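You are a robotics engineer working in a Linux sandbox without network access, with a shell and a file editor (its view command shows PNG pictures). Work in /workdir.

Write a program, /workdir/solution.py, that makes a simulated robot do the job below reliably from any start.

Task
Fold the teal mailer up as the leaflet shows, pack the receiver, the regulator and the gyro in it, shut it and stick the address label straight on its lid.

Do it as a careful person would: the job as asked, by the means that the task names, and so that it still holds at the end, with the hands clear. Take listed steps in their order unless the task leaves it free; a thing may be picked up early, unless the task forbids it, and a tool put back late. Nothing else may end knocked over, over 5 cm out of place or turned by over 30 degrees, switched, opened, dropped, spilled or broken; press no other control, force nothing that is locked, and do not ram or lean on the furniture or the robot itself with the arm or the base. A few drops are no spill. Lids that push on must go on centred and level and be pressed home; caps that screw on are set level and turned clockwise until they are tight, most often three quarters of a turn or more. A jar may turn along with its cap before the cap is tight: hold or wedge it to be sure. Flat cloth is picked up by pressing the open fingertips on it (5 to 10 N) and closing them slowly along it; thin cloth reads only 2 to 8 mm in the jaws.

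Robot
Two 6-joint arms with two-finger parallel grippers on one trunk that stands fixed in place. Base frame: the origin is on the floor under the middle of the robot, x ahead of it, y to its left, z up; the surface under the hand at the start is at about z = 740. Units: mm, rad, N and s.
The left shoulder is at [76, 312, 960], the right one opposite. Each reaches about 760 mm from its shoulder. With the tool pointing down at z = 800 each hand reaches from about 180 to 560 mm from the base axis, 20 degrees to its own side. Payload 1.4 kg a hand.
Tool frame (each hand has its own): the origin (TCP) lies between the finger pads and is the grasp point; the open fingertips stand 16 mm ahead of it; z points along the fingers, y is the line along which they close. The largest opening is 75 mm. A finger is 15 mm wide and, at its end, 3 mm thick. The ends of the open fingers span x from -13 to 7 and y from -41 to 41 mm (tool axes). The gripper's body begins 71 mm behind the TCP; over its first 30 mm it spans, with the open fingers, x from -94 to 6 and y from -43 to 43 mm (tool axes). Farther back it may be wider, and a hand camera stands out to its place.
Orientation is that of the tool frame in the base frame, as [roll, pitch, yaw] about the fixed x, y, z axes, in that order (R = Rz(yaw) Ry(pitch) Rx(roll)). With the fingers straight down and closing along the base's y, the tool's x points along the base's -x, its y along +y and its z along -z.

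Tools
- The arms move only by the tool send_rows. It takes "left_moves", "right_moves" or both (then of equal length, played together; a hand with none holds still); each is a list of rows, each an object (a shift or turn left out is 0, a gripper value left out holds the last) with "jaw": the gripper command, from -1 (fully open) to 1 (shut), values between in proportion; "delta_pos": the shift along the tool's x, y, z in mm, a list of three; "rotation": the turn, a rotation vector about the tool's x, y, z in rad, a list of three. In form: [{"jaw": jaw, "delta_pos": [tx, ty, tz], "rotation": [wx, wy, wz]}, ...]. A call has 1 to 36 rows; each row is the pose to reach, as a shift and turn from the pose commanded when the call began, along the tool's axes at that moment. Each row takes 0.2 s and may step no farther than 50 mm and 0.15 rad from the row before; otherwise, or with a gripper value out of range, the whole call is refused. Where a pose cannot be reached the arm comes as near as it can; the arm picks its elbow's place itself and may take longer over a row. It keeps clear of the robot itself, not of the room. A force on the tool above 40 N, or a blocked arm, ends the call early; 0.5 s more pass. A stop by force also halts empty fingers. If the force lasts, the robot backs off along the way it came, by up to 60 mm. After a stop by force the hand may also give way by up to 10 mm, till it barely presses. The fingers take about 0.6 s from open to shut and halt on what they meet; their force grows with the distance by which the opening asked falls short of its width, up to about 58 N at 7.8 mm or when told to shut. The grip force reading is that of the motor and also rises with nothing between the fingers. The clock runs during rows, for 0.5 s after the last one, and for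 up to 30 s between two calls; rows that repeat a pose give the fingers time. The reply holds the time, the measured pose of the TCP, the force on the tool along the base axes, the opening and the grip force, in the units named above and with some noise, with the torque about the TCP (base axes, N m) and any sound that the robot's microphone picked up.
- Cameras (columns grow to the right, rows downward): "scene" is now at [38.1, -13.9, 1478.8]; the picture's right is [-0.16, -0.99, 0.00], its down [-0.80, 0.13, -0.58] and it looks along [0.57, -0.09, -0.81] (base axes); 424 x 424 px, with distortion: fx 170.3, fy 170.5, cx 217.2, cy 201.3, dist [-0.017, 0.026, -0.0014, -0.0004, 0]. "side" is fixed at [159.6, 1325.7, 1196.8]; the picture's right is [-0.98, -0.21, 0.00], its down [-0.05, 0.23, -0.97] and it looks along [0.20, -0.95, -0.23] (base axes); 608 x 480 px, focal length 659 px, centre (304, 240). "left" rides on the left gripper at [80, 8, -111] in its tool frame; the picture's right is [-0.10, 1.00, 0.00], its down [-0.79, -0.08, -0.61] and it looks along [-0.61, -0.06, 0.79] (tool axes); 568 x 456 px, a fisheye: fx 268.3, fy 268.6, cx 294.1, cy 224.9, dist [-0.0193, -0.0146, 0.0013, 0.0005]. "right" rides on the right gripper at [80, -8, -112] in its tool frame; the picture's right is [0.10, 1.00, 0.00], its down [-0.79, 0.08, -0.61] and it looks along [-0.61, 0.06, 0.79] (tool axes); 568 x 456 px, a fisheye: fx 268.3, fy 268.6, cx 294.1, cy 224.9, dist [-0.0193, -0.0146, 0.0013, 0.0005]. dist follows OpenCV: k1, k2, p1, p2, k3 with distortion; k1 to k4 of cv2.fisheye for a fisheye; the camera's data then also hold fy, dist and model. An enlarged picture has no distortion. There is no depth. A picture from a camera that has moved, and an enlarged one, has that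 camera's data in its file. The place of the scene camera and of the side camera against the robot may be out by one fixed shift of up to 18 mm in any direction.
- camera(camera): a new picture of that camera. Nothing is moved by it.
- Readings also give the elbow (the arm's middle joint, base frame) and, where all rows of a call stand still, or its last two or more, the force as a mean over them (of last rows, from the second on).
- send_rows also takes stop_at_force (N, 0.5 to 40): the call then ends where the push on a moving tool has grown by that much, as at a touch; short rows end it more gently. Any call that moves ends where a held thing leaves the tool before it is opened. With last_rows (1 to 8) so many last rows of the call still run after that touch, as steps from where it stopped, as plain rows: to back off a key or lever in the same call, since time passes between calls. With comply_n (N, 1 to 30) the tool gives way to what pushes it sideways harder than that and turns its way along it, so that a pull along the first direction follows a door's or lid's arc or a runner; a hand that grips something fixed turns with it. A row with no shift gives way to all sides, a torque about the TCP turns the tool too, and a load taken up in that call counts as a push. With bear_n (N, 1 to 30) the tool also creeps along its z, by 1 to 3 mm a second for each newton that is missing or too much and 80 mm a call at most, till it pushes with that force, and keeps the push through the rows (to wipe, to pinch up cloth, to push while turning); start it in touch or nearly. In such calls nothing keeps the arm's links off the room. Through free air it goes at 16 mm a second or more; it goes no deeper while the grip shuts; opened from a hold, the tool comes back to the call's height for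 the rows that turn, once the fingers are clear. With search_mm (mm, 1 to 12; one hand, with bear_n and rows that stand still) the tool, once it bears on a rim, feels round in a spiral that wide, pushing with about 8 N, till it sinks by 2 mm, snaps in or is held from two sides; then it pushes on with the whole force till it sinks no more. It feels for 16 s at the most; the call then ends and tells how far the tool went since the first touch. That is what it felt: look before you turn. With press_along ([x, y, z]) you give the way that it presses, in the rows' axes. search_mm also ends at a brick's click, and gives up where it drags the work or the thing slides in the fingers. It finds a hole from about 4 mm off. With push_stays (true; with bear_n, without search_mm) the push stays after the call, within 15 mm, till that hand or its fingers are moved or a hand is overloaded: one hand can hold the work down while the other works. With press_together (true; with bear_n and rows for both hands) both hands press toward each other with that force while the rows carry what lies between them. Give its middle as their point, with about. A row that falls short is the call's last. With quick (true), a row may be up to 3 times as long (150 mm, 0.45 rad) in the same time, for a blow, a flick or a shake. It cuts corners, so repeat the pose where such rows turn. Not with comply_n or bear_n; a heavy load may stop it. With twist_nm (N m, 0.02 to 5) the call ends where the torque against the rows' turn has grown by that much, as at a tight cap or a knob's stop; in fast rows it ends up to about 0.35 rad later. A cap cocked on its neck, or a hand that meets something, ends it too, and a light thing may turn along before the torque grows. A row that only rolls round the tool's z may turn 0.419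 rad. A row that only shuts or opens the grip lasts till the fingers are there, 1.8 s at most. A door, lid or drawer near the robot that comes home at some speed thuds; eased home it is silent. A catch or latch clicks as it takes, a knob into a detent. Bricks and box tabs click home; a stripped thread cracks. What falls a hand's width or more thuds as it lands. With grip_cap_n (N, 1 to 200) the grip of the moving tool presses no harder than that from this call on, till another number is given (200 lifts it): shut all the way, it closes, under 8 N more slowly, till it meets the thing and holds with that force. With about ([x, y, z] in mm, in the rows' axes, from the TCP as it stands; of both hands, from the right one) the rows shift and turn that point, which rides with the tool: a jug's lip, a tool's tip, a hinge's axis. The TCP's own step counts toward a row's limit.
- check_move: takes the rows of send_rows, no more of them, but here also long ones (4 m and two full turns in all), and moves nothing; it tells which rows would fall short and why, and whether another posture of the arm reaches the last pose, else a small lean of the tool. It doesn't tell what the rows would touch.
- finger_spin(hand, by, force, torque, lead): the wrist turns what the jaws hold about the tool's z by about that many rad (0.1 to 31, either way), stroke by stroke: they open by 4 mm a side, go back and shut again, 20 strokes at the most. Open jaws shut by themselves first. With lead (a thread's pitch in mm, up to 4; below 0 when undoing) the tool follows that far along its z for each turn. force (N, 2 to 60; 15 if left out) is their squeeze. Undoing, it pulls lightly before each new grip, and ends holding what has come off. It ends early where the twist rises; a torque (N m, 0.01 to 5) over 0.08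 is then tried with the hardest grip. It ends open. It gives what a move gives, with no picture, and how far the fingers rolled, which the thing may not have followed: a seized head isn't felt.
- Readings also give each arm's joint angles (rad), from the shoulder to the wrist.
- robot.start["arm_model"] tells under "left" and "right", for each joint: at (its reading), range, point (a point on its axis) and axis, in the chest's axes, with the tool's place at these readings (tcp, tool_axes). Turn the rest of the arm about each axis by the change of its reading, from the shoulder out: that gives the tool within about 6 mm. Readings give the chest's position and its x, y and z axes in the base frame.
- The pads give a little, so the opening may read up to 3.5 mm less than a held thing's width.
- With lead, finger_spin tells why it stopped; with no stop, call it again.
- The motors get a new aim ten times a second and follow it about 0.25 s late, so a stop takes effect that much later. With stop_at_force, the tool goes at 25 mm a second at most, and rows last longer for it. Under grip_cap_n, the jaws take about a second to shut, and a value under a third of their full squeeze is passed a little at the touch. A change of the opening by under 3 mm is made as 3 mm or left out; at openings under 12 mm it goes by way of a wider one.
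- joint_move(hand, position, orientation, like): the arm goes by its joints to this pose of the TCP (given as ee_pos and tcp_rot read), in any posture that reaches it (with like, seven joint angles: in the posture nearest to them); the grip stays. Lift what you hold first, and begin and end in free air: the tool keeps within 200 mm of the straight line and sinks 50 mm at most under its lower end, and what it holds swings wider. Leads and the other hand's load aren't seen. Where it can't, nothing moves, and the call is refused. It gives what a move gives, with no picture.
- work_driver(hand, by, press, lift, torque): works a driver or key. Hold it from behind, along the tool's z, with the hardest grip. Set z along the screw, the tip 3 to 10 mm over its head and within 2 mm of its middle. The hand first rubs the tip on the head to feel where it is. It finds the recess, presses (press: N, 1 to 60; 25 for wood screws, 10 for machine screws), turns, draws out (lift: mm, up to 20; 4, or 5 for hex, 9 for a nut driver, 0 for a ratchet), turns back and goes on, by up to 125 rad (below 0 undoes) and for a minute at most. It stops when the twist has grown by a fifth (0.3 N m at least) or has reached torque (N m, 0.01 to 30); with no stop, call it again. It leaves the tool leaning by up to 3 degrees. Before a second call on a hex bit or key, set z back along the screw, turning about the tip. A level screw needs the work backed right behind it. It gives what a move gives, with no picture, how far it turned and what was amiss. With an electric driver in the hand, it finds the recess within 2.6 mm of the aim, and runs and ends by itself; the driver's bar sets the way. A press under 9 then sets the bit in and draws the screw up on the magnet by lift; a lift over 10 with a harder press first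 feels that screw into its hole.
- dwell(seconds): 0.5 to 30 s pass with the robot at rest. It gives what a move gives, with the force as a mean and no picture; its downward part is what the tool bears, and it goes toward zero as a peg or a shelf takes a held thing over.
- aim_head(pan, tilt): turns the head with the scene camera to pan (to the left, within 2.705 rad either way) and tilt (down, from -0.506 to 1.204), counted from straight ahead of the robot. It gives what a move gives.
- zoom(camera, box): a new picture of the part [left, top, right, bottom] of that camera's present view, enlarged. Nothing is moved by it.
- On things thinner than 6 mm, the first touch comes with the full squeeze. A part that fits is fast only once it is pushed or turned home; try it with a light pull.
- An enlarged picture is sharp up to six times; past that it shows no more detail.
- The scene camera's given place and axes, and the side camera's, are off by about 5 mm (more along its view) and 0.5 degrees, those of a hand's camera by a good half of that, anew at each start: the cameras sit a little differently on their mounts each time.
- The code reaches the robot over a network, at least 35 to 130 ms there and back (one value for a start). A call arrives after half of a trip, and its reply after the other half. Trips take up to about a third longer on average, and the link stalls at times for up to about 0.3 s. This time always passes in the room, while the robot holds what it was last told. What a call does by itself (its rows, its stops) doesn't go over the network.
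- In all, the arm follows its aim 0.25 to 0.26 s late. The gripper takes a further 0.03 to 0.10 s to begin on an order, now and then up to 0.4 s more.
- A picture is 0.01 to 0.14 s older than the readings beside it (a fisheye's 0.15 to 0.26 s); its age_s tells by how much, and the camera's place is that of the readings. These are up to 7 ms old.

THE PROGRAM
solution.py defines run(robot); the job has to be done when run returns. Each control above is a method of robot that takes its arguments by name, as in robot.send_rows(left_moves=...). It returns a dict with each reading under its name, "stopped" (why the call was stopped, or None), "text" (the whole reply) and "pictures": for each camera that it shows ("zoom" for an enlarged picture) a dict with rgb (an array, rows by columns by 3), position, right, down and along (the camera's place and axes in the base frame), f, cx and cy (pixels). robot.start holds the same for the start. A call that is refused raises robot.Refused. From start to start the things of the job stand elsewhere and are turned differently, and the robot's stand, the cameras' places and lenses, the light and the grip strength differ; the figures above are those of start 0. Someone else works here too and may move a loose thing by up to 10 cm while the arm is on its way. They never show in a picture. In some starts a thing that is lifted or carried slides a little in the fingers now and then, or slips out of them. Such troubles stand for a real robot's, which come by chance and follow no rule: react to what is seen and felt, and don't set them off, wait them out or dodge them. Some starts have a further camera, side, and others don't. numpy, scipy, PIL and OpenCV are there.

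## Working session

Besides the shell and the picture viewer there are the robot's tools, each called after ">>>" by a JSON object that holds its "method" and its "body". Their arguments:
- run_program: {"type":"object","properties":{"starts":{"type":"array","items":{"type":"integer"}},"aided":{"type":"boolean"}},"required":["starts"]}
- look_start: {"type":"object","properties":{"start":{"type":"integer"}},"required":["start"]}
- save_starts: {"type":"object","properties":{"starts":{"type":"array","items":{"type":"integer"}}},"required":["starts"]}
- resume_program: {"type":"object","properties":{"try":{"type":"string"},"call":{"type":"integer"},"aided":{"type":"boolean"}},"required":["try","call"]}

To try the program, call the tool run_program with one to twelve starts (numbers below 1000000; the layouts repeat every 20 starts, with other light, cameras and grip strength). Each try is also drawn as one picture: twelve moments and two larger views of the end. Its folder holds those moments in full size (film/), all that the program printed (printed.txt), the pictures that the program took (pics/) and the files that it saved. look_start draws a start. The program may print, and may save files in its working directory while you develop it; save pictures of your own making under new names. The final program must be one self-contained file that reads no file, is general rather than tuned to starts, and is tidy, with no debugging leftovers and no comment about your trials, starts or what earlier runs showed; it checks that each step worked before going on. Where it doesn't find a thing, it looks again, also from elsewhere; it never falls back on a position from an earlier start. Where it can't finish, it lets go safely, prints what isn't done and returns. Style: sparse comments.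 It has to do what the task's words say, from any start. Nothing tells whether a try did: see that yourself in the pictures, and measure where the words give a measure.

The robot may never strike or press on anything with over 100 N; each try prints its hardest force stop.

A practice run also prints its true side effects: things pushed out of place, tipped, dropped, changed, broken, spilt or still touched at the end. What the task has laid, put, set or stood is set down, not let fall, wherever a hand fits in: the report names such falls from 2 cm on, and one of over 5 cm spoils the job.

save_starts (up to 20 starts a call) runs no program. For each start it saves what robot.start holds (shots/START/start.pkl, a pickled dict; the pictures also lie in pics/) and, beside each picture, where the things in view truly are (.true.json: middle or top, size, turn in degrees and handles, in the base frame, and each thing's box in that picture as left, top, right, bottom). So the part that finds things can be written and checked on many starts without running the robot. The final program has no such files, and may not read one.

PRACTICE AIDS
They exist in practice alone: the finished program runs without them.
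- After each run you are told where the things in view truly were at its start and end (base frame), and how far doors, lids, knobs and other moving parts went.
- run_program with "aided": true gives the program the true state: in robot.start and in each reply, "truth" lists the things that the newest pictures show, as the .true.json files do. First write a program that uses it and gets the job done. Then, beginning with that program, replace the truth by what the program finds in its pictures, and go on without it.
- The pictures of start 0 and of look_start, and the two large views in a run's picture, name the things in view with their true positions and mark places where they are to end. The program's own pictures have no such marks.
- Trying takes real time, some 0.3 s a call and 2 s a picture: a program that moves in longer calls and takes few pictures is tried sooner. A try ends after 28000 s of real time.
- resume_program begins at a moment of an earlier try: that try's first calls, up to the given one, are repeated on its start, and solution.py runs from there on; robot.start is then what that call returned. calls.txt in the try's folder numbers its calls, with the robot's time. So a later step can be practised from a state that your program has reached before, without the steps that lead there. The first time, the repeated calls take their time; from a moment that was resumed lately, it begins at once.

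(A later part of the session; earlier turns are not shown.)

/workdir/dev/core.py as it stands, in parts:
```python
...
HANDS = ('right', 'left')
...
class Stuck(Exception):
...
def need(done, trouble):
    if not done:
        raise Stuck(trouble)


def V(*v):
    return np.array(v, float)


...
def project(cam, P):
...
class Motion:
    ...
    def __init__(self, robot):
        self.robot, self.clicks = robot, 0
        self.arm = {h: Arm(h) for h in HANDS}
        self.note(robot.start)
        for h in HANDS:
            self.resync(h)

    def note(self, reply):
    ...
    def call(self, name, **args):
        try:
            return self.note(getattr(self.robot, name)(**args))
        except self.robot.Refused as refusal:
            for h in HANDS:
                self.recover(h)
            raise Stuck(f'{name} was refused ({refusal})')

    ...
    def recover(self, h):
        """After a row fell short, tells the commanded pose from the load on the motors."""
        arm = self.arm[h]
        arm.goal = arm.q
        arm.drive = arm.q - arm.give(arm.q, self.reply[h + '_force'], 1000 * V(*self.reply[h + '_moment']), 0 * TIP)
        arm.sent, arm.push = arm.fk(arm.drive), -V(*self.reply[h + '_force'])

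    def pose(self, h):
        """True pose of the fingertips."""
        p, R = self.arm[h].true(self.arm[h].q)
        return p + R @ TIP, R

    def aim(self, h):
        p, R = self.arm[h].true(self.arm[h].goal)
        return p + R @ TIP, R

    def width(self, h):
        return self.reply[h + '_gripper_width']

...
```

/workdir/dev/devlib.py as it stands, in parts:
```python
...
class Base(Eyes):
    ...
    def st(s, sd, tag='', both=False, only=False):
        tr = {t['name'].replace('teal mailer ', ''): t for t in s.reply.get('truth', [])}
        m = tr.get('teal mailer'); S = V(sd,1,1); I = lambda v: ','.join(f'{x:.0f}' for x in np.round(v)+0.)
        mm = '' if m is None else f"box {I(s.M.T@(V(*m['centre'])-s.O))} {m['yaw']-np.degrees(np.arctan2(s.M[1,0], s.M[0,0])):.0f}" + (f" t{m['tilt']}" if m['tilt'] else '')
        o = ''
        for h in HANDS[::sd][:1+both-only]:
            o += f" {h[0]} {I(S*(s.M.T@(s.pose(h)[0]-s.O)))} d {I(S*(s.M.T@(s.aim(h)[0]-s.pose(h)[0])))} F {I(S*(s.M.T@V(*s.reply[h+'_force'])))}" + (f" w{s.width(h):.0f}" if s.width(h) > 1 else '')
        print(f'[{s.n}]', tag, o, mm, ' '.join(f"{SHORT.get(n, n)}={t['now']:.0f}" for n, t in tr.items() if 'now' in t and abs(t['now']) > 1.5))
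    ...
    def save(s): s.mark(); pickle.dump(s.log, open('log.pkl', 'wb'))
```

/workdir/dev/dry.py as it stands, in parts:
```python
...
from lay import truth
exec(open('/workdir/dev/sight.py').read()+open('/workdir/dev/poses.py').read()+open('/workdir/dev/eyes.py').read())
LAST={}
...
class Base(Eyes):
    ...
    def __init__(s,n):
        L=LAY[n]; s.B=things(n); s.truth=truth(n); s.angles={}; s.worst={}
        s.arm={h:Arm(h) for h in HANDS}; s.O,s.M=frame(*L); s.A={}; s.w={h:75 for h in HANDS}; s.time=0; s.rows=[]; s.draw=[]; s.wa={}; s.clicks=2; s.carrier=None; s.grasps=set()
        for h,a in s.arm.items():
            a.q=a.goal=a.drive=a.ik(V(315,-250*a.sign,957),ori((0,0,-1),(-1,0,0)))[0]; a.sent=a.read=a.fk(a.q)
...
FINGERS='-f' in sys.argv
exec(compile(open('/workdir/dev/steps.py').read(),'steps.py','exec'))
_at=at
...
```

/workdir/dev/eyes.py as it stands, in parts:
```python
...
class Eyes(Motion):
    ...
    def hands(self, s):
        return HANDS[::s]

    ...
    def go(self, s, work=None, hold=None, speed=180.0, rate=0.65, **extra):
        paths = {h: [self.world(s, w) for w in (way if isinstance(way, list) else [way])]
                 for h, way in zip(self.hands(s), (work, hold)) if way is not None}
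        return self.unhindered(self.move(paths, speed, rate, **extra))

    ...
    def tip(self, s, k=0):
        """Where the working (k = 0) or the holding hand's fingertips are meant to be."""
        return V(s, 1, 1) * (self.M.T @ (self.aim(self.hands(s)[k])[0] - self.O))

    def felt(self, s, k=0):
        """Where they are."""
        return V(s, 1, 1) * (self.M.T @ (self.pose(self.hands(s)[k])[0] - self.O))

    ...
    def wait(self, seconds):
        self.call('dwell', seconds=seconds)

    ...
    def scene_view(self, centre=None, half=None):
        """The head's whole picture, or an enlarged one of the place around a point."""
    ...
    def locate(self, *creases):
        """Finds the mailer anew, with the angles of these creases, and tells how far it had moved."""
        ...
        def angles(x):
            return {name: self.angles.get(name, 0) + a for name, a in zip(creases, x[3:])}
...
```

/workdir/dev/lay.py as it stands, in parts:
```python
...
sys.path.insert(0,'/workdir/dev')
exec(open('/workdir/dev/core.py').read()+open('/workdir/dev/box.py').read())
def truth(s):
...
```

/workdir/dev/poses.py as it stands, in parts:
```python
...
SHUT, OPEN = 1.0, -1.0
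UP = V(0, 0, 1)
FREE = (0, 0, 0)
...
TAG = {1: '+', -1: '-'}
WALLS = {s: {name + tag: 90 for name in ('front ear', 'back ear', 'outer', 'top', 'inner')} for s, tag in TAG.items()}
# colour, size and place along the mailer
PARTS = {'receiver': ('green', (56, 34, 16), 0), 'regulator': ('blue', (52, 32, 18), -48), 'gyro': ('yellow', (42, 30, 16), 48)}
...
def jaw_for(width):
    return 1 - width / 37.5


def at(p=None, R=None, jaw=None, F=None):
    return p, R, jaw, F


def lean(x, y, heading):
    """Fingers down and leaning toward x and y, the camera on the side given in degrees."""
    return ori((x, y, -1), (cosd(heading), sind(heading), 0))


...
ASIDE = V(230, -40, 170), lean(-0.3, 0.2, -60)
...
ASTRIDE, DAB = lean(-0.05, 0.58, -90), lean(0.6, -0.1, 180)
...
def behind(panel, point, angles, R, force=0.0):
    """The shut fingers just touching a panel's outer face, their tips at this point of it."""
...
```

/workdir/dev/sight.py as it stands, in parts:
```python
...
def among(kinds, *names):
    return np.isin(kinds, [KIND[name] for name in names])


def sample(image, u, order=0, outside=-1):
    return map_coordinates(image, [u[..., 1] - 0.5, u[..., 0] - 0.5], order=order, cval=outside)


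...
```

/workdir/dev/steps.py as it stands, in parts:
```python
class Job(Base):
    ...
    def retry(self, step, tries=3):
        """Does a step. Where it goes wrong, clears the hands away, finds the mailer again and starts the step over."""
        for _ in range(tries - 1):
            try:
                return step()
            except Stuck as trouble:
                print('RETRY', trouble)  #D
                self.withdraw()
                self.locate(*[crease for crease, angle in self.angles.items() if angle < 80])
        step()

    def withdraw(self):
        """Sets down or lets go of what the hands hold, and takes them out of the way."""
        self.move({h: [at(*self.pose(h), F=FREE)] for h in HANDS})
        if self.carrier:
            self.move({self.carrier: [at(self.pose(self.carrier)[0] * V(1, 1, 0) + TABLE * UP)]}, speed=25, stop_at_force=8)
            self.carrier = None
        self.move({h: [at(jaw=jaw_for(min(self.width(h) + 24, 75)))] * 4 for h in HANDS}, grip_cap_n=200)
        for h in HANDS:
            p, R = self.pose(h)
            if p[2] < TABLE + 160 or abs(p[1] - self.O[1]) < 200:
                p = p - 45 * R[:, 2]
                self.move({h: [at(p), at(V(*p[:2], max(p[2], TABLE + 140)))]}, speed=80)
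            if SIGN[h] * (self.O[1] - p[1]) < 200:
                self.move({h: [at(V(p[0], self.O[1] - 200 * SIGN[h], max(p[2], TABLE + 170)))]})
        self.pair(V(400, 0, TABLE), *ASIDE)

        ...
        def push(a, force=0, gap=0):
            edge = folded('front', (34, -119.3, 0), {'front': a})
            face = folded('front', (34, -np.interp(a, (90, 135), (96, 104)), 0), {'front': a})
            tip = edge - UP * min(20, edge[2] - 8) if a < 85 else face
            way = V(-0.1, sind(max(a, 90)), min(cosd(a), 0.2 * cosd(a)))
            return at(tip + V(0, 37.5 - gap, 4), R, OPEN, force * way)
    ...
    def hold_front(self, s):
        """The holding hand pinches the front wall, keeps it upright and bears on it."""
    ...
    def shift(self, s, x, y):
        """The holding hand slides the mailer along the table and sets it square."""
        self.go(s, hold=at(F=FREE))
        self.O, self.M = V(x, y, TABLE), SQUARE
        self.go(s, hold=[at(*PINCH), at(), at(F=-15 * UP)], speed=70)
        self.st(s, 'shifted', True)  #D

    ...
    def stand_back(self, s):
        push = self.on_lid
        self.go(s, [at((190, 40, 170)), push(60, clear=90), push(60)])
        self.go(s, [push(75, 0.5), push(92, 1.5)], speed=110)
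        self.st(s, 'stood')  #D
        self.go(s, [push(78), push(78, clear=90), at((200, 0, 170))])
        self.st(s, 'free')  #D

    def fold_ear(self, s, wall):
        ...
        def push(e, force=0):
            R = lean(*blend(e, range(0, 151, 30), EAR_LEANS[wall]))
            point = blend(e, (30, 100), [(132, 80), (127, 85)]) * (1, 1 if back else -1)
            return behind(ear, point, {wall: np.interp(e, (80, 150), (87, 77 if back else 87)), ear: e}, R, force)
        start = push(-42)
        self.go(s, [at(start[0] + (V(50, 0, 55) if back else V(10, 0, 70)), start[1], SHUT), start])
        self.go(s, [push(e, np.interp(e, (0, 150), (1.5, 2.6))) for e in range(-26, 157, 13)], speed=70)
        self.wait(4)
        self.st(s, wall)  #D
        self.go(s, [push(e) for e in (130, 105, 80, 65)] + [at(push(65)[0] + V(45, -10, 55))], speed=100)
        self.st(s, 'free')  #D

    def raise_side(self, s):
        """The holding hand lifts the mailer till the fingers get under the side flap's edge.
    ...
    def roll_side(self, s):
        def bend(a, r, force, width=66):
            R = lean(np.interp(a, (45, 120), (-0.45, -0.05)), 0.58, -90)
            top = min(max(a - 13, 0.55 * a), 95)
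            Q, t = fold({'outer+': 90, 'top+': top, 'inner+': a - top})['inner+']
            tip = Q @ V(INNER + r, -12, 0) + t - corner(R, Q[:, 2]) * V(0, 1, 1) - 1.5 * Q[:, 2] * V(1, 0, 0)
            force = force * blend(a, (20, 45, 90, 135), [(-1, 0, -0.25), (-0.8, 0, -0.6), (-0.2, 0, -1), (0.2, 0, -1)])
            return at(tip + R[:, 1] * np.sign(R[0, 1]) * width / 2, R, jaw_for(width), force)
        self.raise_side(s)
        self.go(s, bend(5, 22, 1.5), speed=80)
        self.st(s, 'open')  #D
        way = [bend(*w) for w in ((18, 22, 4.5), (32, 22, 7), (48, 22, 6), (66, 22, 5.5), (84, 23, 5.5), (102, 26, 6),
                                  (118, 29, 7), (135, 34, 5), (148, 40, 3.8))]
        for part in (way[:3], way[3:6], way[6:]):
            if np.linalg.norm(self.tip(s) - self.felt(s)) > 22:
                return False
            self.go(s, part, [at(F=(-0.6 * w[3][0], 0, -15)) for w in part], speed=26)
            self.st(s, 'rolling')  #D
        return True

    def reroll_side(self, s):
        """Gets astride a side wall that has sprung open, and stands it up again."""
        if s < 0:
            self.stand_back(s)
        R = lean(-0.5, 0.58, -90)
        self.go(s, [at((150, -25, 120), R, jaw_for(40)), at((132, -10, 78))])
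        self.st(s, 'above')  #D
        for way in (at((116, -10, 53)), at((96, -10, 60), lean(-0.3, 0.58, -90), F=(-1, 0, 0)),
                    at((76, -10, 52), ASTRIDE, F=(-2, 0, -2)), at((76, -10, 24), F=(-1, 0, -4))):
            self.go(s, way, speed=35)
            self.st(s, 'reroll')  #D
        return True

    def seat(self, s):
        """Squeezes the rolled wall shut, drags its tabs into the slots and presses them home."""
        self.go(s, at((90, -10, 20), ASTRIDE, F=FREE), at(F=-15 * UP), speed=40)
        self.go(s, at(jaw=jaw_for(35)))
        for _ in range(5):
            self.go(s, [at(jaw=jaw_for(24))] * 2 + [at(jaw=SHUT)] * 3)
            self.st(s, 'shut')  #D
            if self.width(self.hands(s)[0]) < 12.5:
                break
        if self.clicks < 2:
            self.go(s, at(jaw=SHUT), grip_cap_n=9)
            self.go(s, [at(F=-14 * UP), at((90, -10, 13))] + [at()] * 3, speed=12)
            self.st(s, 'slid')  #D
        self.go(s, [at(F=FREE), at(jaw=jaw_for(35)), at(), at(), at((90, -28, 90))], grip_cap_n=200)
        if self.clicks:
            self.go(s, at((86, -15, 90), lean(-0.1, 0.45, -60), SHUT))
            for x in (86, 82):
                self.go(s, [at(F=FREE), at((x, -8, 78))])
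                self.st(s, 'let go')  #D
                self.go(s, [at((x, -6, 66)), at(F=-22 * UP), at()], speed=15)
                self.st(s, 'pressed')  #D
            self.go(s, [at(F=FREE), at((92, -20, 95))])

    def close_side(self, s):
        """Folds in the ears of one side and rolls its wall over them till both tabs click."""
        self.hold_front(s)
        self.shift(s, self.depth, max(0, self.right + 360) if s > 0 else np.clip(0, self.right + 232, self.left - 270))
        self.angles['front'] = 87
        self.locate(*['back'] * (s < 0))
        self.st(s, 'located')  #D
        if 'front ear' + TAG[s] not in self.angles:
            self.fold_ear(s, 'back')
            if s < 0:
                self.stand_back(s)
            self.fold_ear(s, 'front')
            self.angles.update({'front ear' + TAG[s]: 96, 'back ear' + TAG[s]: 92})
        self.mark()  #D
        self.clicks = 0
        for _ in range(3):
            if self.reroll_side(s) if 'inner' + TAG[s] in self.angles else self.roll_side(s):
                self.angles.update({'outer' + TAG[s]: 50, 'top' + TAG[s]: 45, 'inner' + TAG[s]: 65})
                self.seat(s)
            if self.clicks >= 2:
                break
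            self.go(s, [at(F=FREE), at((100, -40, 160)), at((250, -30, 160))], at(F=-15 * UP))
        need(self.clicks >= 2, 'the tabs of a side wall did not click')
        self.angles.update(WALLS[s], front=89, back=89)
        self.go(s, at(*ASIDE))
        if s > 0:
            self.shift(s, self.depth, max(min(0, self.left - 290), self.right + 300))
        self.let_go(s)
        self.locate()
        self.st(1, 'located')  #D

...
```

```bash
cd /workdir && cp dev/steps.py dev/steps_118.bak && cp dev/core.py dev/core_118.bak && python3 - <<'EOF'
import pickle
L=pickle.load(open('runs/120_start136/log.pkl','rb')); print([k for k in L[-2][2] if 'joint' in k], L[-2][2].get('left_joint angles'))
s=open('dev/steps.py').read()
def rep(a,b):
    global s
    assert s.count(a)==1,(s.count(a),a); s=s.replace(a,b)
rep('''        for _ in range(tries - 1):
            try:
                return step()
''','''        self.anchor(*self.unsure)
        for _ in range(tries - 1):
            try:
                return step()
''')
rep('''                self.withdraw()
                self.locate(*[crease''','''                self.withdraw()
                self.anchor(*HANDS)
                self.locate(*[crease''')
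rep('''            return behind(ear, point, {wall: np.interp(e, (80, 150), (87, 77 if back else 87)), ear: e}, R, force)
        start = push(-42)
        self.go(s, [at(start[0] + (V(50, 0, 55) if back else V(10, 0, 70)), start[1], SHUT), start])
        self.go(s, [push(e, np.interp(e, (0, 150), (1.5, 2.6))) for e in range(-26, 157, 13)], speed=70)
        self.wait(4)
        self.st(s, wall)  #D
        self.go(s, [push(e) for e in (130, 105, 80, 65)] + [at(push(65)[0] + V(45, -10, 55))], speed=100)
        self.st(s, 'free')  #D
''','''            p, *rest = behind(ear, point, {wall: np.interp(e, (80, 150), (87, 77 if back else 87)), ear: e}, R, force)
            return at(p + V(wider, 0, 0), *rest)
        for wider in (0, 7, 12):
            start = push(-42)
            self.go(s, [at(start[0] + (V(50, 0, 55) if back else V(10, 0, 70)), start[1], SHUT), start])
            self.go(s, [push(e, np.interp(e, (0, 150), (1.5, 2.6))) for e in range(-26, 157, 13)], speed=70)
            self.wait(4)
            self.st(s, wall)  #D
            lag = np.linalg.norm(self.tip(s) - self.felt(s))
            self.go(s, [push(e) for e in (130, 105, 80, 65)] + [at(push(65)[0] + V(45, -10, 55))], speed=100)
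            self.st(s, 'free')  #D
            if lag < 25:
                break
        need(lag < 25, 'an ear did not fold in')
        self.angles[wall + ' ear' + TAG[s]] = 92 if back else 96
''')
rep('''        self.raise_side(s)
        self.go(s, bend(5''','''        self.fold_ear(s, 'back')
        if s < 0:
            self.stand_back(s)
        self.fold_ear(s, 'front')
        self.raise_side(s)
        self.go(s, bend(5''')
a=s.index("            self.st(s, 'reroll')  #D\n"); b=s.index("        self.angles.update(WALLS[s], front=89, back=89)")
s=s[:a]+'''            self.st(s, 'reroll')  #D

    def seat(self, s):
        """Squeezes the rolled wall shut, then lets the fingers slide down it, which drags its tabs into the slots."""
        h, astride = self.hands(s)[0], at((90, -10, 20), ASTRIDE, F=FREE)
        self.go(s, astride, at(F=-15 * UP), speed=40)
        self.go(s, at(jaw=jaw_for(35)))
        for k, grip in enumerate(GRIPS):
            if k:
                self.go(s, [at(F=FREE), at(jaw=jaw_for(20)), at(), at(), astride], speed=40, grip_cap_n=200)
            for _ in range(5):
                self.go(s, [at(jaw=jaw_for(24))] * 2 + [at(jaw=SHUT)] * 3)
                self.st(s, 'shut')  #D
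                if self.width(h) < 9.5:
                    break
            if self.clicks < 2 and self.width(h) > 5:
                self.go(s, at(jaw=SHUT), grip_cap_n=grip)
                self.go(s, [at(F=-14 * UP), at((90, -10, 13))] + [at()] * 3, speed=12)
                self.st(s, 'slid')  #D
            if self.clicks >= 2 or self.width(h) <= 5:
                break
        self.go(s, [at(F=FREE), at(jaw=jaw_for(35)), at(), at(), at((90, -28, 90))], grip_cap_n=200)

    def press_side(self, s):
        self.go(s, at((86, -15, 90), lean(-0.1, 0.45, -60), SHUT))
        for x in (86, 82):
            self.go(s, [at(F=FREE), at((x, -8, 78))])
            self.st(s, 'let go')  #D
            self.go(s, [at((x, -6, 66)), at(F=-22 * UP), at()], speed=15)
            self.st(s, 'pressed')  #D
        self.go(s, [at(F=FREE), at((92, -20, 95))])

    def note_side(self, s, state):
        self.angles.update(zip([name + TAG[s] for name in ('outer', 'top', 'inner')], SIDE_STATES[state]))
        return state

    def see_side(self, s):
        """Looks how far out a side wall reaches."""
        def card(x, z):
            P = self.O + V(*[(s * x, y, z) for y in (-25, 0, 25)]) @ self.M.T
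            return among(sample(cam['kinds'], project(cam, P)), 'teal').sum() > 1
        self.go(s, at(*ASIDE))
        cam = self.scene_view(self.O + self.M @ V(130 * s, 0, 30), 130)
        self.st(s, f'seen {card(165, 20)} {card(117, 32)}')  #D
        return self.note_side(s, 'flat' if card(165, 20) else 'sprung' if card(117, 32) else 'standing')

    def lock_side(self, s, state):
        """Goes on with a side wall till both tabs click, or till it stands by itself after being seated and pressed anew."""
        for _ in range(4):
            if state == 'sprung':
                self.reroll_side(s)
            elif state == 'standing':
                self.go(s, [at((100, -40, 140), ASTRIDE, jaw_for(35)), at((90, -28, 90))])
            elif self.roll_side(s):
                state = self.note_side(s, 'sprung')
            if state != 'flat':
                self.seat(s)
            if self.clicks or state == 'standing':
                self.press_side(s)
            if self.clicks >= 2:
                return
            self.go(s, [at(F=FREE), at((100, -40, 160))], at(F=-15 * UP))
            before, state = state, self.see_side(s)
            if before == state == 'standing':
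                return
        raise Stuck('the tabs of a side wall did not click')

    def close_side(self, s):
        """Folds in the ears of one side and rolls its wall over them."""
        self.hold_front(s)
        self.shift(s, self.depth, max(0, self.right + 360) if s > 0 else np.clip(0, self.right + 232, self.left - 270))
        self.angles['front'] = 87
        self.locate(*['back'] * (s < 0))
        self.st(s, 'located')  #D
        if 'outer' + TAG[s] in self.angles:
            self.lock_side(s, self.see_side(s))
        else:
            self.clicks = 0
            self.lock_side(s, self.note_side(s, 'flat'))
'''+s[b:]
open('dev/steps.py','w').write(s)

s=open('dev/poses.py').read()
rep('''# colour, size and place''','''SIDE_STATES = {'flat': (5, 0, 0), 'sprung': (50, 45, 65), 'standing': (90, 90, 90)}
GRIPS = (9, 9, 7, 11)
# colour, size and place''')
open('dev/poses.py','w').write(s)

s=open('dev/core.py').read()
rep("self.robot, self.clicks = robot, 0","self.robot, self.clicks, self.unsure = robot, 0, set()")
rep('''            for h in HANDS:
                self.recover(h)
            raise''','''            for h in HANDS if name == 'send_rows' else ():
                self.recover(h)
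            raise''')
rep('''-V(*self.reply[h + '_force'])

''','''-V(*self.reply[h + '_force'])
        self.unsure.add(h)

    def anchor(self, *hands):
        """Sends hands in free air to the poses that they are taken to be commanded to, which makes these certain."""
        for h in hands:
            p, R = self.arm[h].sent
            with suppress(Stuck):
                self.call('joint_move', hand=h, position=p.tolist(), orientation=Rotation.from_matrix(R).as_euler('xyz').tolist(),
                          like=list(self.reply[h + '_joint angles']))
                self.unsure.discard(h)

''')
open('dev/core.py','w').write(s)
EOF
cat > dev/r2.py <<'EOF'
def run(robot):
    import sys
    global GRIPS
    out, sys.stdout = sys.stdout, open('out.txt', 'w', buffering=1)
    b = Job(robot)
    def probe(tag):
        for p in ((200, -60, 130), (230, -40, 170)):
            b.go(1, [at(p), at(), at()]); b.st(1, tag); a = b.arm['right']; print('    dq', np.degrees(a.goal - a.q))
    try:
        b.note(robot.start)
        for h in HANDS: b.recover(h)
        b.clicks = 0
        b.go(1, [at(F=FREE), at((96, -30, 100)), at((100, -40, 160))])
        state = b.see_side(1); print(state)
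        probe('before'); b.anchor('right'); b.st(1, 'anchored'); probe('after')
        GRIPS = (40, 9)
        b.lock_side(1, state)
        print('LOCKED')
        b.clicks = 0; GRIPS = (9,)
        state = b.see_side(1); print(state)
        b.lock_side(1, state)
        b.st(1, 'end', True)
    except Exception as e:
        import traceback; traceback.print_exc(file=sys.stdout); print(repr(e), file=out)
    b.save(); sys.stdout.close(); sys.stdout = out
EOF
./mk dev/r2.py 119 162 136
```

```text
['left_joint angles', 'right_joint angles', "right joints allow a turn about the tool's z of"] [0.614, 0.349, 0.0, 2.295, 0.04, 1.075, -0.881]
```

>>> {"method": "resume_program", "body": {"try": "118_start136", "call": 173, "aided": true}}

```text
start 136: the program ran to its end; ended at 476 s after 48 calls; force stops 0; side effects: ml box front is still touched; picture: runs/121_start136/film.png
truly, at the start (base frame, mm): teal mailer middle [277.0, -100.0, 741.0], turned -113.0 degrees; receiver middle [254.0, 297.0, 752.0], turned 0.0 degrees; teal mailer inside top [280.0, -101.0, 743.0], turned -113.0 degrees; regulator middle [258.0, 222.0, 753.0], turned 7.0 degrees; gyro middle [250.0, 372.0, 752.0], turned 9.0 degrees; address label middle [306.0, -448.0, 815.0], turned -115.0 degrees; teal mailer back wall middle [358.0, -135.0, 741.0], turned to -0.0 degrees (shut 90.0, open 0.0); teal mailer left back ear middle [402.0, -29.0, 741.0], turned to 0.0 degrees (shut 90.0, open 0.0); teal mailer left outer wall middle [326.0, 15.0, 741.0], turned to -0.0 degrees (shut 90.0, open 0.0); teal mailer front wall middle [196.0, -65.0, 741.0], turned to 0.0 degrees (shut 90.0, open 0.0); teal mailer right back ear middle [311.0, -240.0, 741.0], turned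 to 0.0 degrees (shut 90.0, open 0.0); teal mailer right outer wall middle [227.0, -215.0, 741.0], turned to -0.0 degrees (shut 90.0, open 0.0); teal mailer lid middle [437.0, -169.0, 741.0], turned to -0.0 degrees (shut 90.0, open 0.0); teal mailer left wall top middle [340.0, 47.0, 741.0], turned to 0.0 degrees (shut 90.0, open 0.0); teal mailer left front ear middle [243.0, 40.0, 741.0], turned to -0.0 degrees (shut 90.0, open 0.0); teal mailer left lid wing middle [479.0, -73.0, 741.0], turned to 0.0 degrees (shut 90.0, open 0.0)
truly, at the end (base frame, mm): teal mailer middle [386.0, -5.0, 742.0], turned -91.0 degrees; receiver middle [254.0, 297.0, 752.0], turned 0.0 degrees; teal mailer inside top [390.0, -5.0, 744.0], turned -91.0 degrees; regulator middle [258.0, 222.0, 753.0], turned 7.0 degrees; gyro middle [250.0, 372.0, 752.0], turned 9.0 degrees; address label middle [306.0, -448.0, 815.0], turned -115.0 degrees; teal mailer left wall top middle [387.0, 85.0, 805.0], turned to 93.4 degrees (shut 90.0, open 0.0); teal mailer left inner wall middle [387.0, 81.0, 774.0], turned to 86.0 degrees (shut 90.0, open 0.0); teal mailer left outer wall middle [387.0, 88.0, 774.0], turned to 89.6 degrees (shut 90.0, open 0.0); teal mailer front wall middle [329.0, -4.0, 773.0], turned to 88.9 degrees (shut 90.0, open 0.0); teal mailer back wall middle [443.0, -6.0, 774.0], turned to 89.5 degrees (shut 90.0, open 0.0); teal mailer left lid wing middle [444.0, 99.0, 861.0], turned to 0.0 degrees (shut 90.0, open 0.0); teal mailer lid middle [443.0, -6.0, 861.0], turned to -0.2 degrees (shut 90.0, open 0.0); teal mailer right front ear middle [353.0, -95.0, 772.0], turned to 90.0 degrees (shut 90.0, open 0.0); teal mailer right inner wall middle [385.0, -92.0, 774.0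], turned to 86.0 degrees (shut 90.0, open 0.0); teal mailer right wall top middle [384.0, -95.0, 805.0], turned to 93.3 degrees (shut 90.0, open 0.0)
truly, parts that move: teal mailer back wall turns from 90 (shut) to 0 (open) degrees: -0 at the start, -0 to 89.5 on the way, 89.5 at the end; teal mailer left back ear turns from 90 (shut) to 0 (open) degrees: 0 at the start, 0 to 0 on the way, 0 at the end; teal mailer left outer wall turns from 90 (shut) to 0 (open) degrees: -0 at the start, -0 to 89.6 on the way, 89.6 at the end; teal mailer front wall turns from 90 (shut) to 0 (open) degrees: 0 at the start, 0 to 89.2 on the way, 88.9 at the end; teal mailer right back ear turns from 90 (shut) to 0 (open) degrees: 0 at the start, 0 to 99.9 on the way, 90 at the end; teal mailer right outer wall turns from 90 (shut) to 0 (open) degrees: -0 at the start, -0 to 90.6 on the way, 89.6 at the end; teal mailer lid turns from 90 (shut) to 0 (open) degrees: -0 at the start, -0.2 to 0.6 on the way, -0.2 at the end; teal mailer left wall top turns from 90 (shut) to 0 (open) degrees: 0 at the start, 0 to 93.5 on the way, 93.4 at the end
```

```bash
cd /workdir; cat runs/121_start136/out.txt | cut -c1-200 | sed -E 's/ (Lfe|Lbe|Lo|Lt|Li|Lw|Rw|T)=[-0-9]+//g; s/ F=(87|88|89)//'
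```

```text
[165] seen False True  r 231,-40,167 d -1,0,3 F 0,0,1 w66 box 6,-2,2 -1 B=89 Rfe=90 Ri=23 Rt=53
sprung
[166] before  r 201,-60,130 d -1,0,0 F 0,1,0 w66 box 6,-2,2 -1 Ri=23 B=89 Rt=53 Rfe=90
    dq [ 0.1 -0.7  0.9 -1.1  0.   0.6]
[167] before  r 230,-42,167 d 0,2,3 F 0,-1,1 w66 box 6,-2,2 -1 B=89 Rfe=90 Ri=23 Rt=53
    dq [-0.1 -1.4  1.  -1.3  0.   0.7]
[168] anchored  r 230,-39,168 d 0,-1,2 F -1,1,0 w66 box 6,-2,2 -1 B=89 Rfe=90 Ri=23 Rt=53
[169] after  r 201,-58,132 d -1,-2,-2 F 1,1,1 w66 box 6,-2,2 -1 Ri=23 B=89 Rt=53
    dq [ 0.1 -0.2  0.6 -0.4 -0.1 -0. ]
[170] after  r 230,-40,169 d 0,0,1 F -1,-1,-1 w66 box 6,-2,2 -1 B=89 Rfe=90 Ri=23 Rt=53
    dq [ 0.  -0.4  0.3 -0.3 -0.1  0. ]
[171] above  r 132,-9,77 d 0,-1,1 F 2,0,2 w40 box 6,-2,2 -1 Ri=23 Rt=53 Ro=50 Rfe=90 Rbe=90
[172] reroll  r 115,-8,56 d 1,-2,-3 F 2,-1,4 w40 box 6,-2,1 -1 Rt=84 Ri=32 Ro=50 Rfe=91 Rbe=90
[173] reroll  r 90,-7,66 d 6,-3,-6 F 2,-1,1 w40 box 6,-2,2 -1 Rt=73 Ri=30 Ro=72 Rfe=99 Rbe=100
[174] reroll  r 69,-8,53 d 7,-2,-1 F 1,-1,3 w40 box 6,-2,2 -1 Rt=84 Ri=31 Ro=91 Rfe=99 Rbe=100
[175] reroll  r 73,-10,20 d 3,0,4 F 0,-1,2 w40 box 6,-2,2 -1 Ri=50 Rfe=93 Ro=90 Rt=98 Rbe=93 B=89
[178] shut  r 86,-7,25 d 4,-3,-5 F -3,-1,3 w10 box 6,-2,2 -1 Ri=109 Ro=90 Rfe=90 Rt=70 Rbe=90
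[179] shut  r 87,-8,24 d 3,-2,-4 F -4,0,1 w9 box 6,-2,2 -1 t1 Ri=110 Ro=90 Rfe=90 Rt=70 Rbe=90
[181] slid  r 88,-9,22 d 2,-1,-9 F 0,-3,24 w9 box 6,-2,1 -1 Ri=109 Ro=90 Rfe=90 Rt=71 Rbe=90
[183] shut  r 87,-5,24 d 3,-5,-4 F -4,1,-1 w9 box 6,-2,2 -1 Ri=112 Ro=90 Rfe=90 Rt=68 Rbe=90
[185]  ! heard: click, click
[185] slid  r 88,-7,16 d 2,-3,-3 F 0,-1,17 w10 box 6,-2,1 -1 Ro=90 Ri=100 Rfe=90 Rt=81 Rbe=90
[188] let go  r 84,-5,79 d 2,-3,-1 F 0,0,1 box 6,-2,2 -1 t1 Rt=81 Ri=98 Ro=90 Rfe=90 Rbe=90
[189] pressed  r 88,-10,64 d -2,4,2 F -1,-1,24 box 6,-2,1 -1 Rt=88 Ri=92 Ro=90 Rfe=90 Rbe=90
[190] let go  r 82,-7,79 d 0,-1,-1 F 0,0,-1 box 6,-2,2 -1 t1 Rt=87 Ri=92 Ro=90 Rfe=90 Rbe=90
[191] pressed  r 84,-10,63 d -2,4,3 F 0,0,23 box 6,-2,1 -1 Rt=94 Ri=86 Ro=90 Rfe=90 Rbe=90
LOCKED
[194] seen False False  r 228,-41,172 d 2,1,-2 F 0,0,-1 box 6,-2,2 -1 t1 B=89 Rfe=90 Ri=86 Rt=93
standing
[198] shut  r 87,-12,19 d 3,2,1 F -2,-1,2 w9 box 6,-2,3 -1 t1 Rfe=90 Ro=90 Ri=87 Rt=94 Rbe=90
[200] slid  r 88,-13,14 d 2,3,-1 F 0,-3,18 w10 box 6,-2,1 -1 Rfe=90 Ro=90 Ri=86 Rt=94 Rbe=90 B=89
[203] let go  r 86,-9,77 d 0,1,1 F 0,-1,0 box 6,-3,2 -1 t1 Rt=93 Ro=90 Ri=86 Rfe=90 Rbe=90
[204] pressed  r 89,-11,63 d -3,5,3 F 0,-1,24 box 6,-3,1 -1 Rt=93 Ro=90 Ri=86 Rfe=90 Rbe=90
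[205] let go  r 82,-7,79 d 0,-1,-1 F 0,-1,-2 box 6,-3,2 -1 t1 Rt=93 Ri=86 Ro=90 Rfe=90 Rbe=90
[206] pressed  r 85,-9,64 d -3,3,2 F 1,-1,23 box 6,-3,1 -1 Rt=94 Ri=86 Ro=90 Rfe=90 Rbe=90
[210] seen False False  r 230,-42,169 d 0,2,1 F 0,-2,0 box 6,-3,2 -1 t1 B=90 Rfe=90 Ri=86 Rt=93
[210] end  r 230,-42,169 d 0,2,1 F 0,-2,0 l -59,-67,34 d -1,1,0 F 0,0,13 w2 box 6,-3,2 -1 t1 B=90 Rfe=90 Ri=86 Rt=93
MARK 210
```

```bash
cd /workdir && python3 - <<'EOF'
s=open('dev/steps.py').read()
def rep(a,b):
    global s
    assert s.count(a)==1,(s.count(a),a); s=s.replace(a,b)
rep("enumerate(GRIPS)","enumerate((9, 9, 7, 11))")
rep("                print('RETRY', trouble)  #D\n","                print(f'Trying again: {trouble}.')\n")
open('dev/steps.py','w').write(s)
s=open('dev/poses.py').read()
rep("GRIPS = (9, 9, 7, 11)\n","")
open('dev/poses.py','w').write(s)
EOF
sed -i 's/s.carrier=None;/s.carrier=None; s.unsure=set();/' dev/dry.py
./build; diff solution.py dev/final_118.py | head -150 | cut -c1-150; python3 -m pyflakes solution.py 2>/dev/null | head; wc solution.py; cp solution.py dev/final_122.py
```

```text
200c200
<         self.robot, self.clicks, self.unsure = robot, 0, set()
---
>         self.robot, self.clicks = robot, 0
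219c219
<             for h in HANDS if name == 'send_rows' else ():
---
>             for h in HANDS:
234,243d233
<         self.unsure.add(h)
< 
<     def anchor(self, *hands):
<         """Sends hands in free air to the poses that they are taken to be commanded to, which makes these certain."""
<         for h in hands:
<             p, R = self.arm[h].sent
<             with suppress(Stuck):
<                 self.call('joint_move', hand=h, position=p.tolist(), orientation=Rotation.from_matrix(R).as_euler('xyz').tolist(),
<                           like=list(self.reply[h + '_joint angles']))
<                 self.unsure.discard(h)
532d521
< SIDE_STATES = {'flat': (5, 0, 0), 'sprung': (50, 45, 65), 'standing': (90, 90, 90)}
811d799
<         self.anchor(*self.unsure)
816d803
<                 print(f'Trying again: {trouble}.')
818d804
<                 self.anchor(*HANDS)
1081,1093c1067,1072
<             p, *rest = behind(ear, point, {wall: np.interp(e, (80, 150), (87, 77 if back else 87)), ear: e}, R, force)
<             return at(p + V(wider, 0, 0), *rest)
<         for wider in (0, 7, 12):
<             start = push(-42)
<             self.go(s, [at(start[0] + (V(50, 0, 55) if back else V(10, 0, 70)), start[1], SHUT), start])
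<             self.go(s, [push(e, np.interp(e, (0, 150), (1.5, 2.6))) for e in range(-26, 157, 13)], speed=70)
<             self.wait(4)
<             lag = np.linalg.norm(self.tip(s) - self.felt(s))
<             self.go(s, [push(e) for e in (130, 105, 80, 65)] + [at(push(65)[0] + V(45, -10, 55))], speed=100)
<             if lag < 25:
<                 break
<         need(lag < 25, 'an ear did not fold in')
<         self.angles[wall + ' ear' + TAG[s]] = 92 if back else 96
---
>             return behind(ear, point, {wall: np.interp(e, (80, 150), (87, 77 if back else 87)), ear: e}, R, force)
>         start = push(-42)
>         self.go(s, [at(start[0] + (V(50, 0, 55) if back else V(10, 0, 70)), start[1], SHUT), start])
>         self.go(s, [push(e, np.interp(e, (0, 150), (1.5, 2.6))) for e in range(-26, 157, 13)], speed=70)
>         self.wait(4)
>         self.go(s, [push(e) for e in (130, 105, 80, 65)] + [at(push(65)[0] + V(45, -10, 55))], speed=100)
1127,1130d1105
<         self.fold_ear(s, 'back')
<         if s < 0:
<             self.stand_back(s)
<         self.fold_ear(s, 'front')
1149a1125
>         return True
1152,1154c1128,1129
<         """Squeezes the rolled wall shut, then lets the fingers slide down it, which drags its tabs into the slots."""
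<         h, astride = self.hands(s)[0], at((90, -10, 20), ASTRIDE, F=FREE)
<         self.go(s, astride, at(F=-15 * UP), speed=40)
---
>         """Squeezes the rolled wall shut, drags its tabs into the slots and presses them home."""
>         self.go(s, at((90, -10, 20), ASTRIDE, F=FREE), at(F=-15 * UP), speed=40)
1156,1166c1131,1133
<         for k, grip in enumerate((9, 9, 7, 11)):
<             if k:
<                 self.go(s, [at(F=FREE), at(jaw=jaw_for(20)), at(), at(), astride], speed=40, grip_cap_n=200)
<             for _ in range(5):
<                 self.go(s, [at(jaw=jaw_for(24))] * 2 + [at(jaw=SHUT)] * 3)
<                 if self.width(h) < 9.5:
<                     break
<             if self.clicks < 2 and self.width(h) > 5:
<                 self.go(s, at(jaw=SHUT), grip_cap_n=grip)
<                 self.go(s, [at(F=-14 * UP), at((90, -10, 13))] + [at()] * 3, speed=12)
<             if self.clicks >= 2 or self.width(h) <= 5:
---
>         for _ in range(5):
>             self.go(s, [at(jaw=jaw_for(24))] * 2 + [at(jaw=SHUT)] * 3)
>             if self.width(self.hands(s)[0]) < 12.5:
1167a1135,1137
>         if self.clicks < 2:
>             self.go(s, at(jaw=SHUT), grip_cap_n=9)
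>             self.go(s, [at(F=-14 * UP), at((90, -10, 13))] + [at()] * 3, speed=12)
1169,1209c1139,1144
< 
<     def press_side(self, s):
<         self.go(s, at((86, -15, 90), lean(-0.1, 0.45, -60), SHUT))
<         for x in (86, 82):
<             self.go(s, [at(F=FREE), at((x, -8, 78))])
<             self.go(s, [at((x, -6, 66)), at(F=-22 * UP), at()], speed=15)
<         self.go(s, [at(F=FREE), at((92, -20, 95))])
< 
<     def note_side(self, s, state):
<         self.angles.update(zip([name + TAG[s] for name in ('outer', 'top', 'inner')], SIDE_STATES[state]))
<         return state
< 
<     def see_side(self, s):
<         """Looks how far out a side wall reaches."""
<         def card(x, z):
<             P = self.O + V(*[(s * x, y, z) for y in (-25, 0, 25)]) @ self.M.T
<             return among(sample(cam['kinds'], project(cam, P)), 'teal').sum() > 1
<         self.go(s, at(*ASIDE))
<         cam = self.scene_view(self.O + self.M @ V(130 * s, 0, 30), 130)
<         return self.note_side(s, 'flat' if card(165, 20) else 'sprung' if card(117, 32) else 'standing')
< 
<     def lock_side(self, s, state):
<         """Goes on with a side wall till both tabs click, or till it stands by itself after being seated and pressed anew."""
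<         for _ in range(4):
<             if state == 'sprung':
<                 self.reroll_side(s)
<             elif state == 'standing':
<                 self.go(s, [at((100, -40, 140), ASTRIDE, jaw_for(35)), at((90, -28, 90))])
<             elif self.roll_side(s):
<                 state = self.note_side(s, 'sprung')
<             if state != 'flat':
<                 self.seat(s)
<             if self.clicks or state == 'standing':
<                 self.press_side(s)
<             if self.clicks >= 2:
<                 return
<             self.go(s, [at(F=FREE), at((100, -40, 160))], at(F=-15 * UP))
<             before, state = state, self.see_side(s)
<             if before == state == 'standing':
<                 return
<         raise Stuck('the tabs of a side wall did not click')
---
>         if self.clicks:
>             self.go(s, at((86, -15, 90), lean(-0.1, 0.45, -60), SHUT))
>             for x in (86, 82):
>                 self.go(s, [at(F=FREE), at((x, -8, 78))])
>                 self.go(s, [at((x, -6, 66)), at(F=-22 * UP), at()], speed=15)
>             self.go(s, [at(F=FREE), at((92, -20, 95))])
1212c1147
<         """Folds in the ears of one side and rolls its wall over them."""
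---
>         """Folds in the ears of one side and rolls its wall over them till both tabs click."""
1217,1221c1152,1166
<         if 'outer' + TAG[s] in self.angles:
<             self.lock_side(s, self.see_side(s))
<         else:
<             self.clicks = 0
<             self.lock_side(s, self.note_side(s, 'flat'))
---
>         if 'front ear' + TAG[s] not in self.angles:
>             self.fold_ear(s, 'back')
>             if s < 0:
>                 self.stand_back(s)
>             self.fold_ear(s, 'front')
>             self.angles.update({'front ear' + TAG[s]: 96, 'back ear' + TAG[s]: 92})
>         self.clicks = 0
>         for _ in range(3):
 1599 10807 80103 solution.py
```

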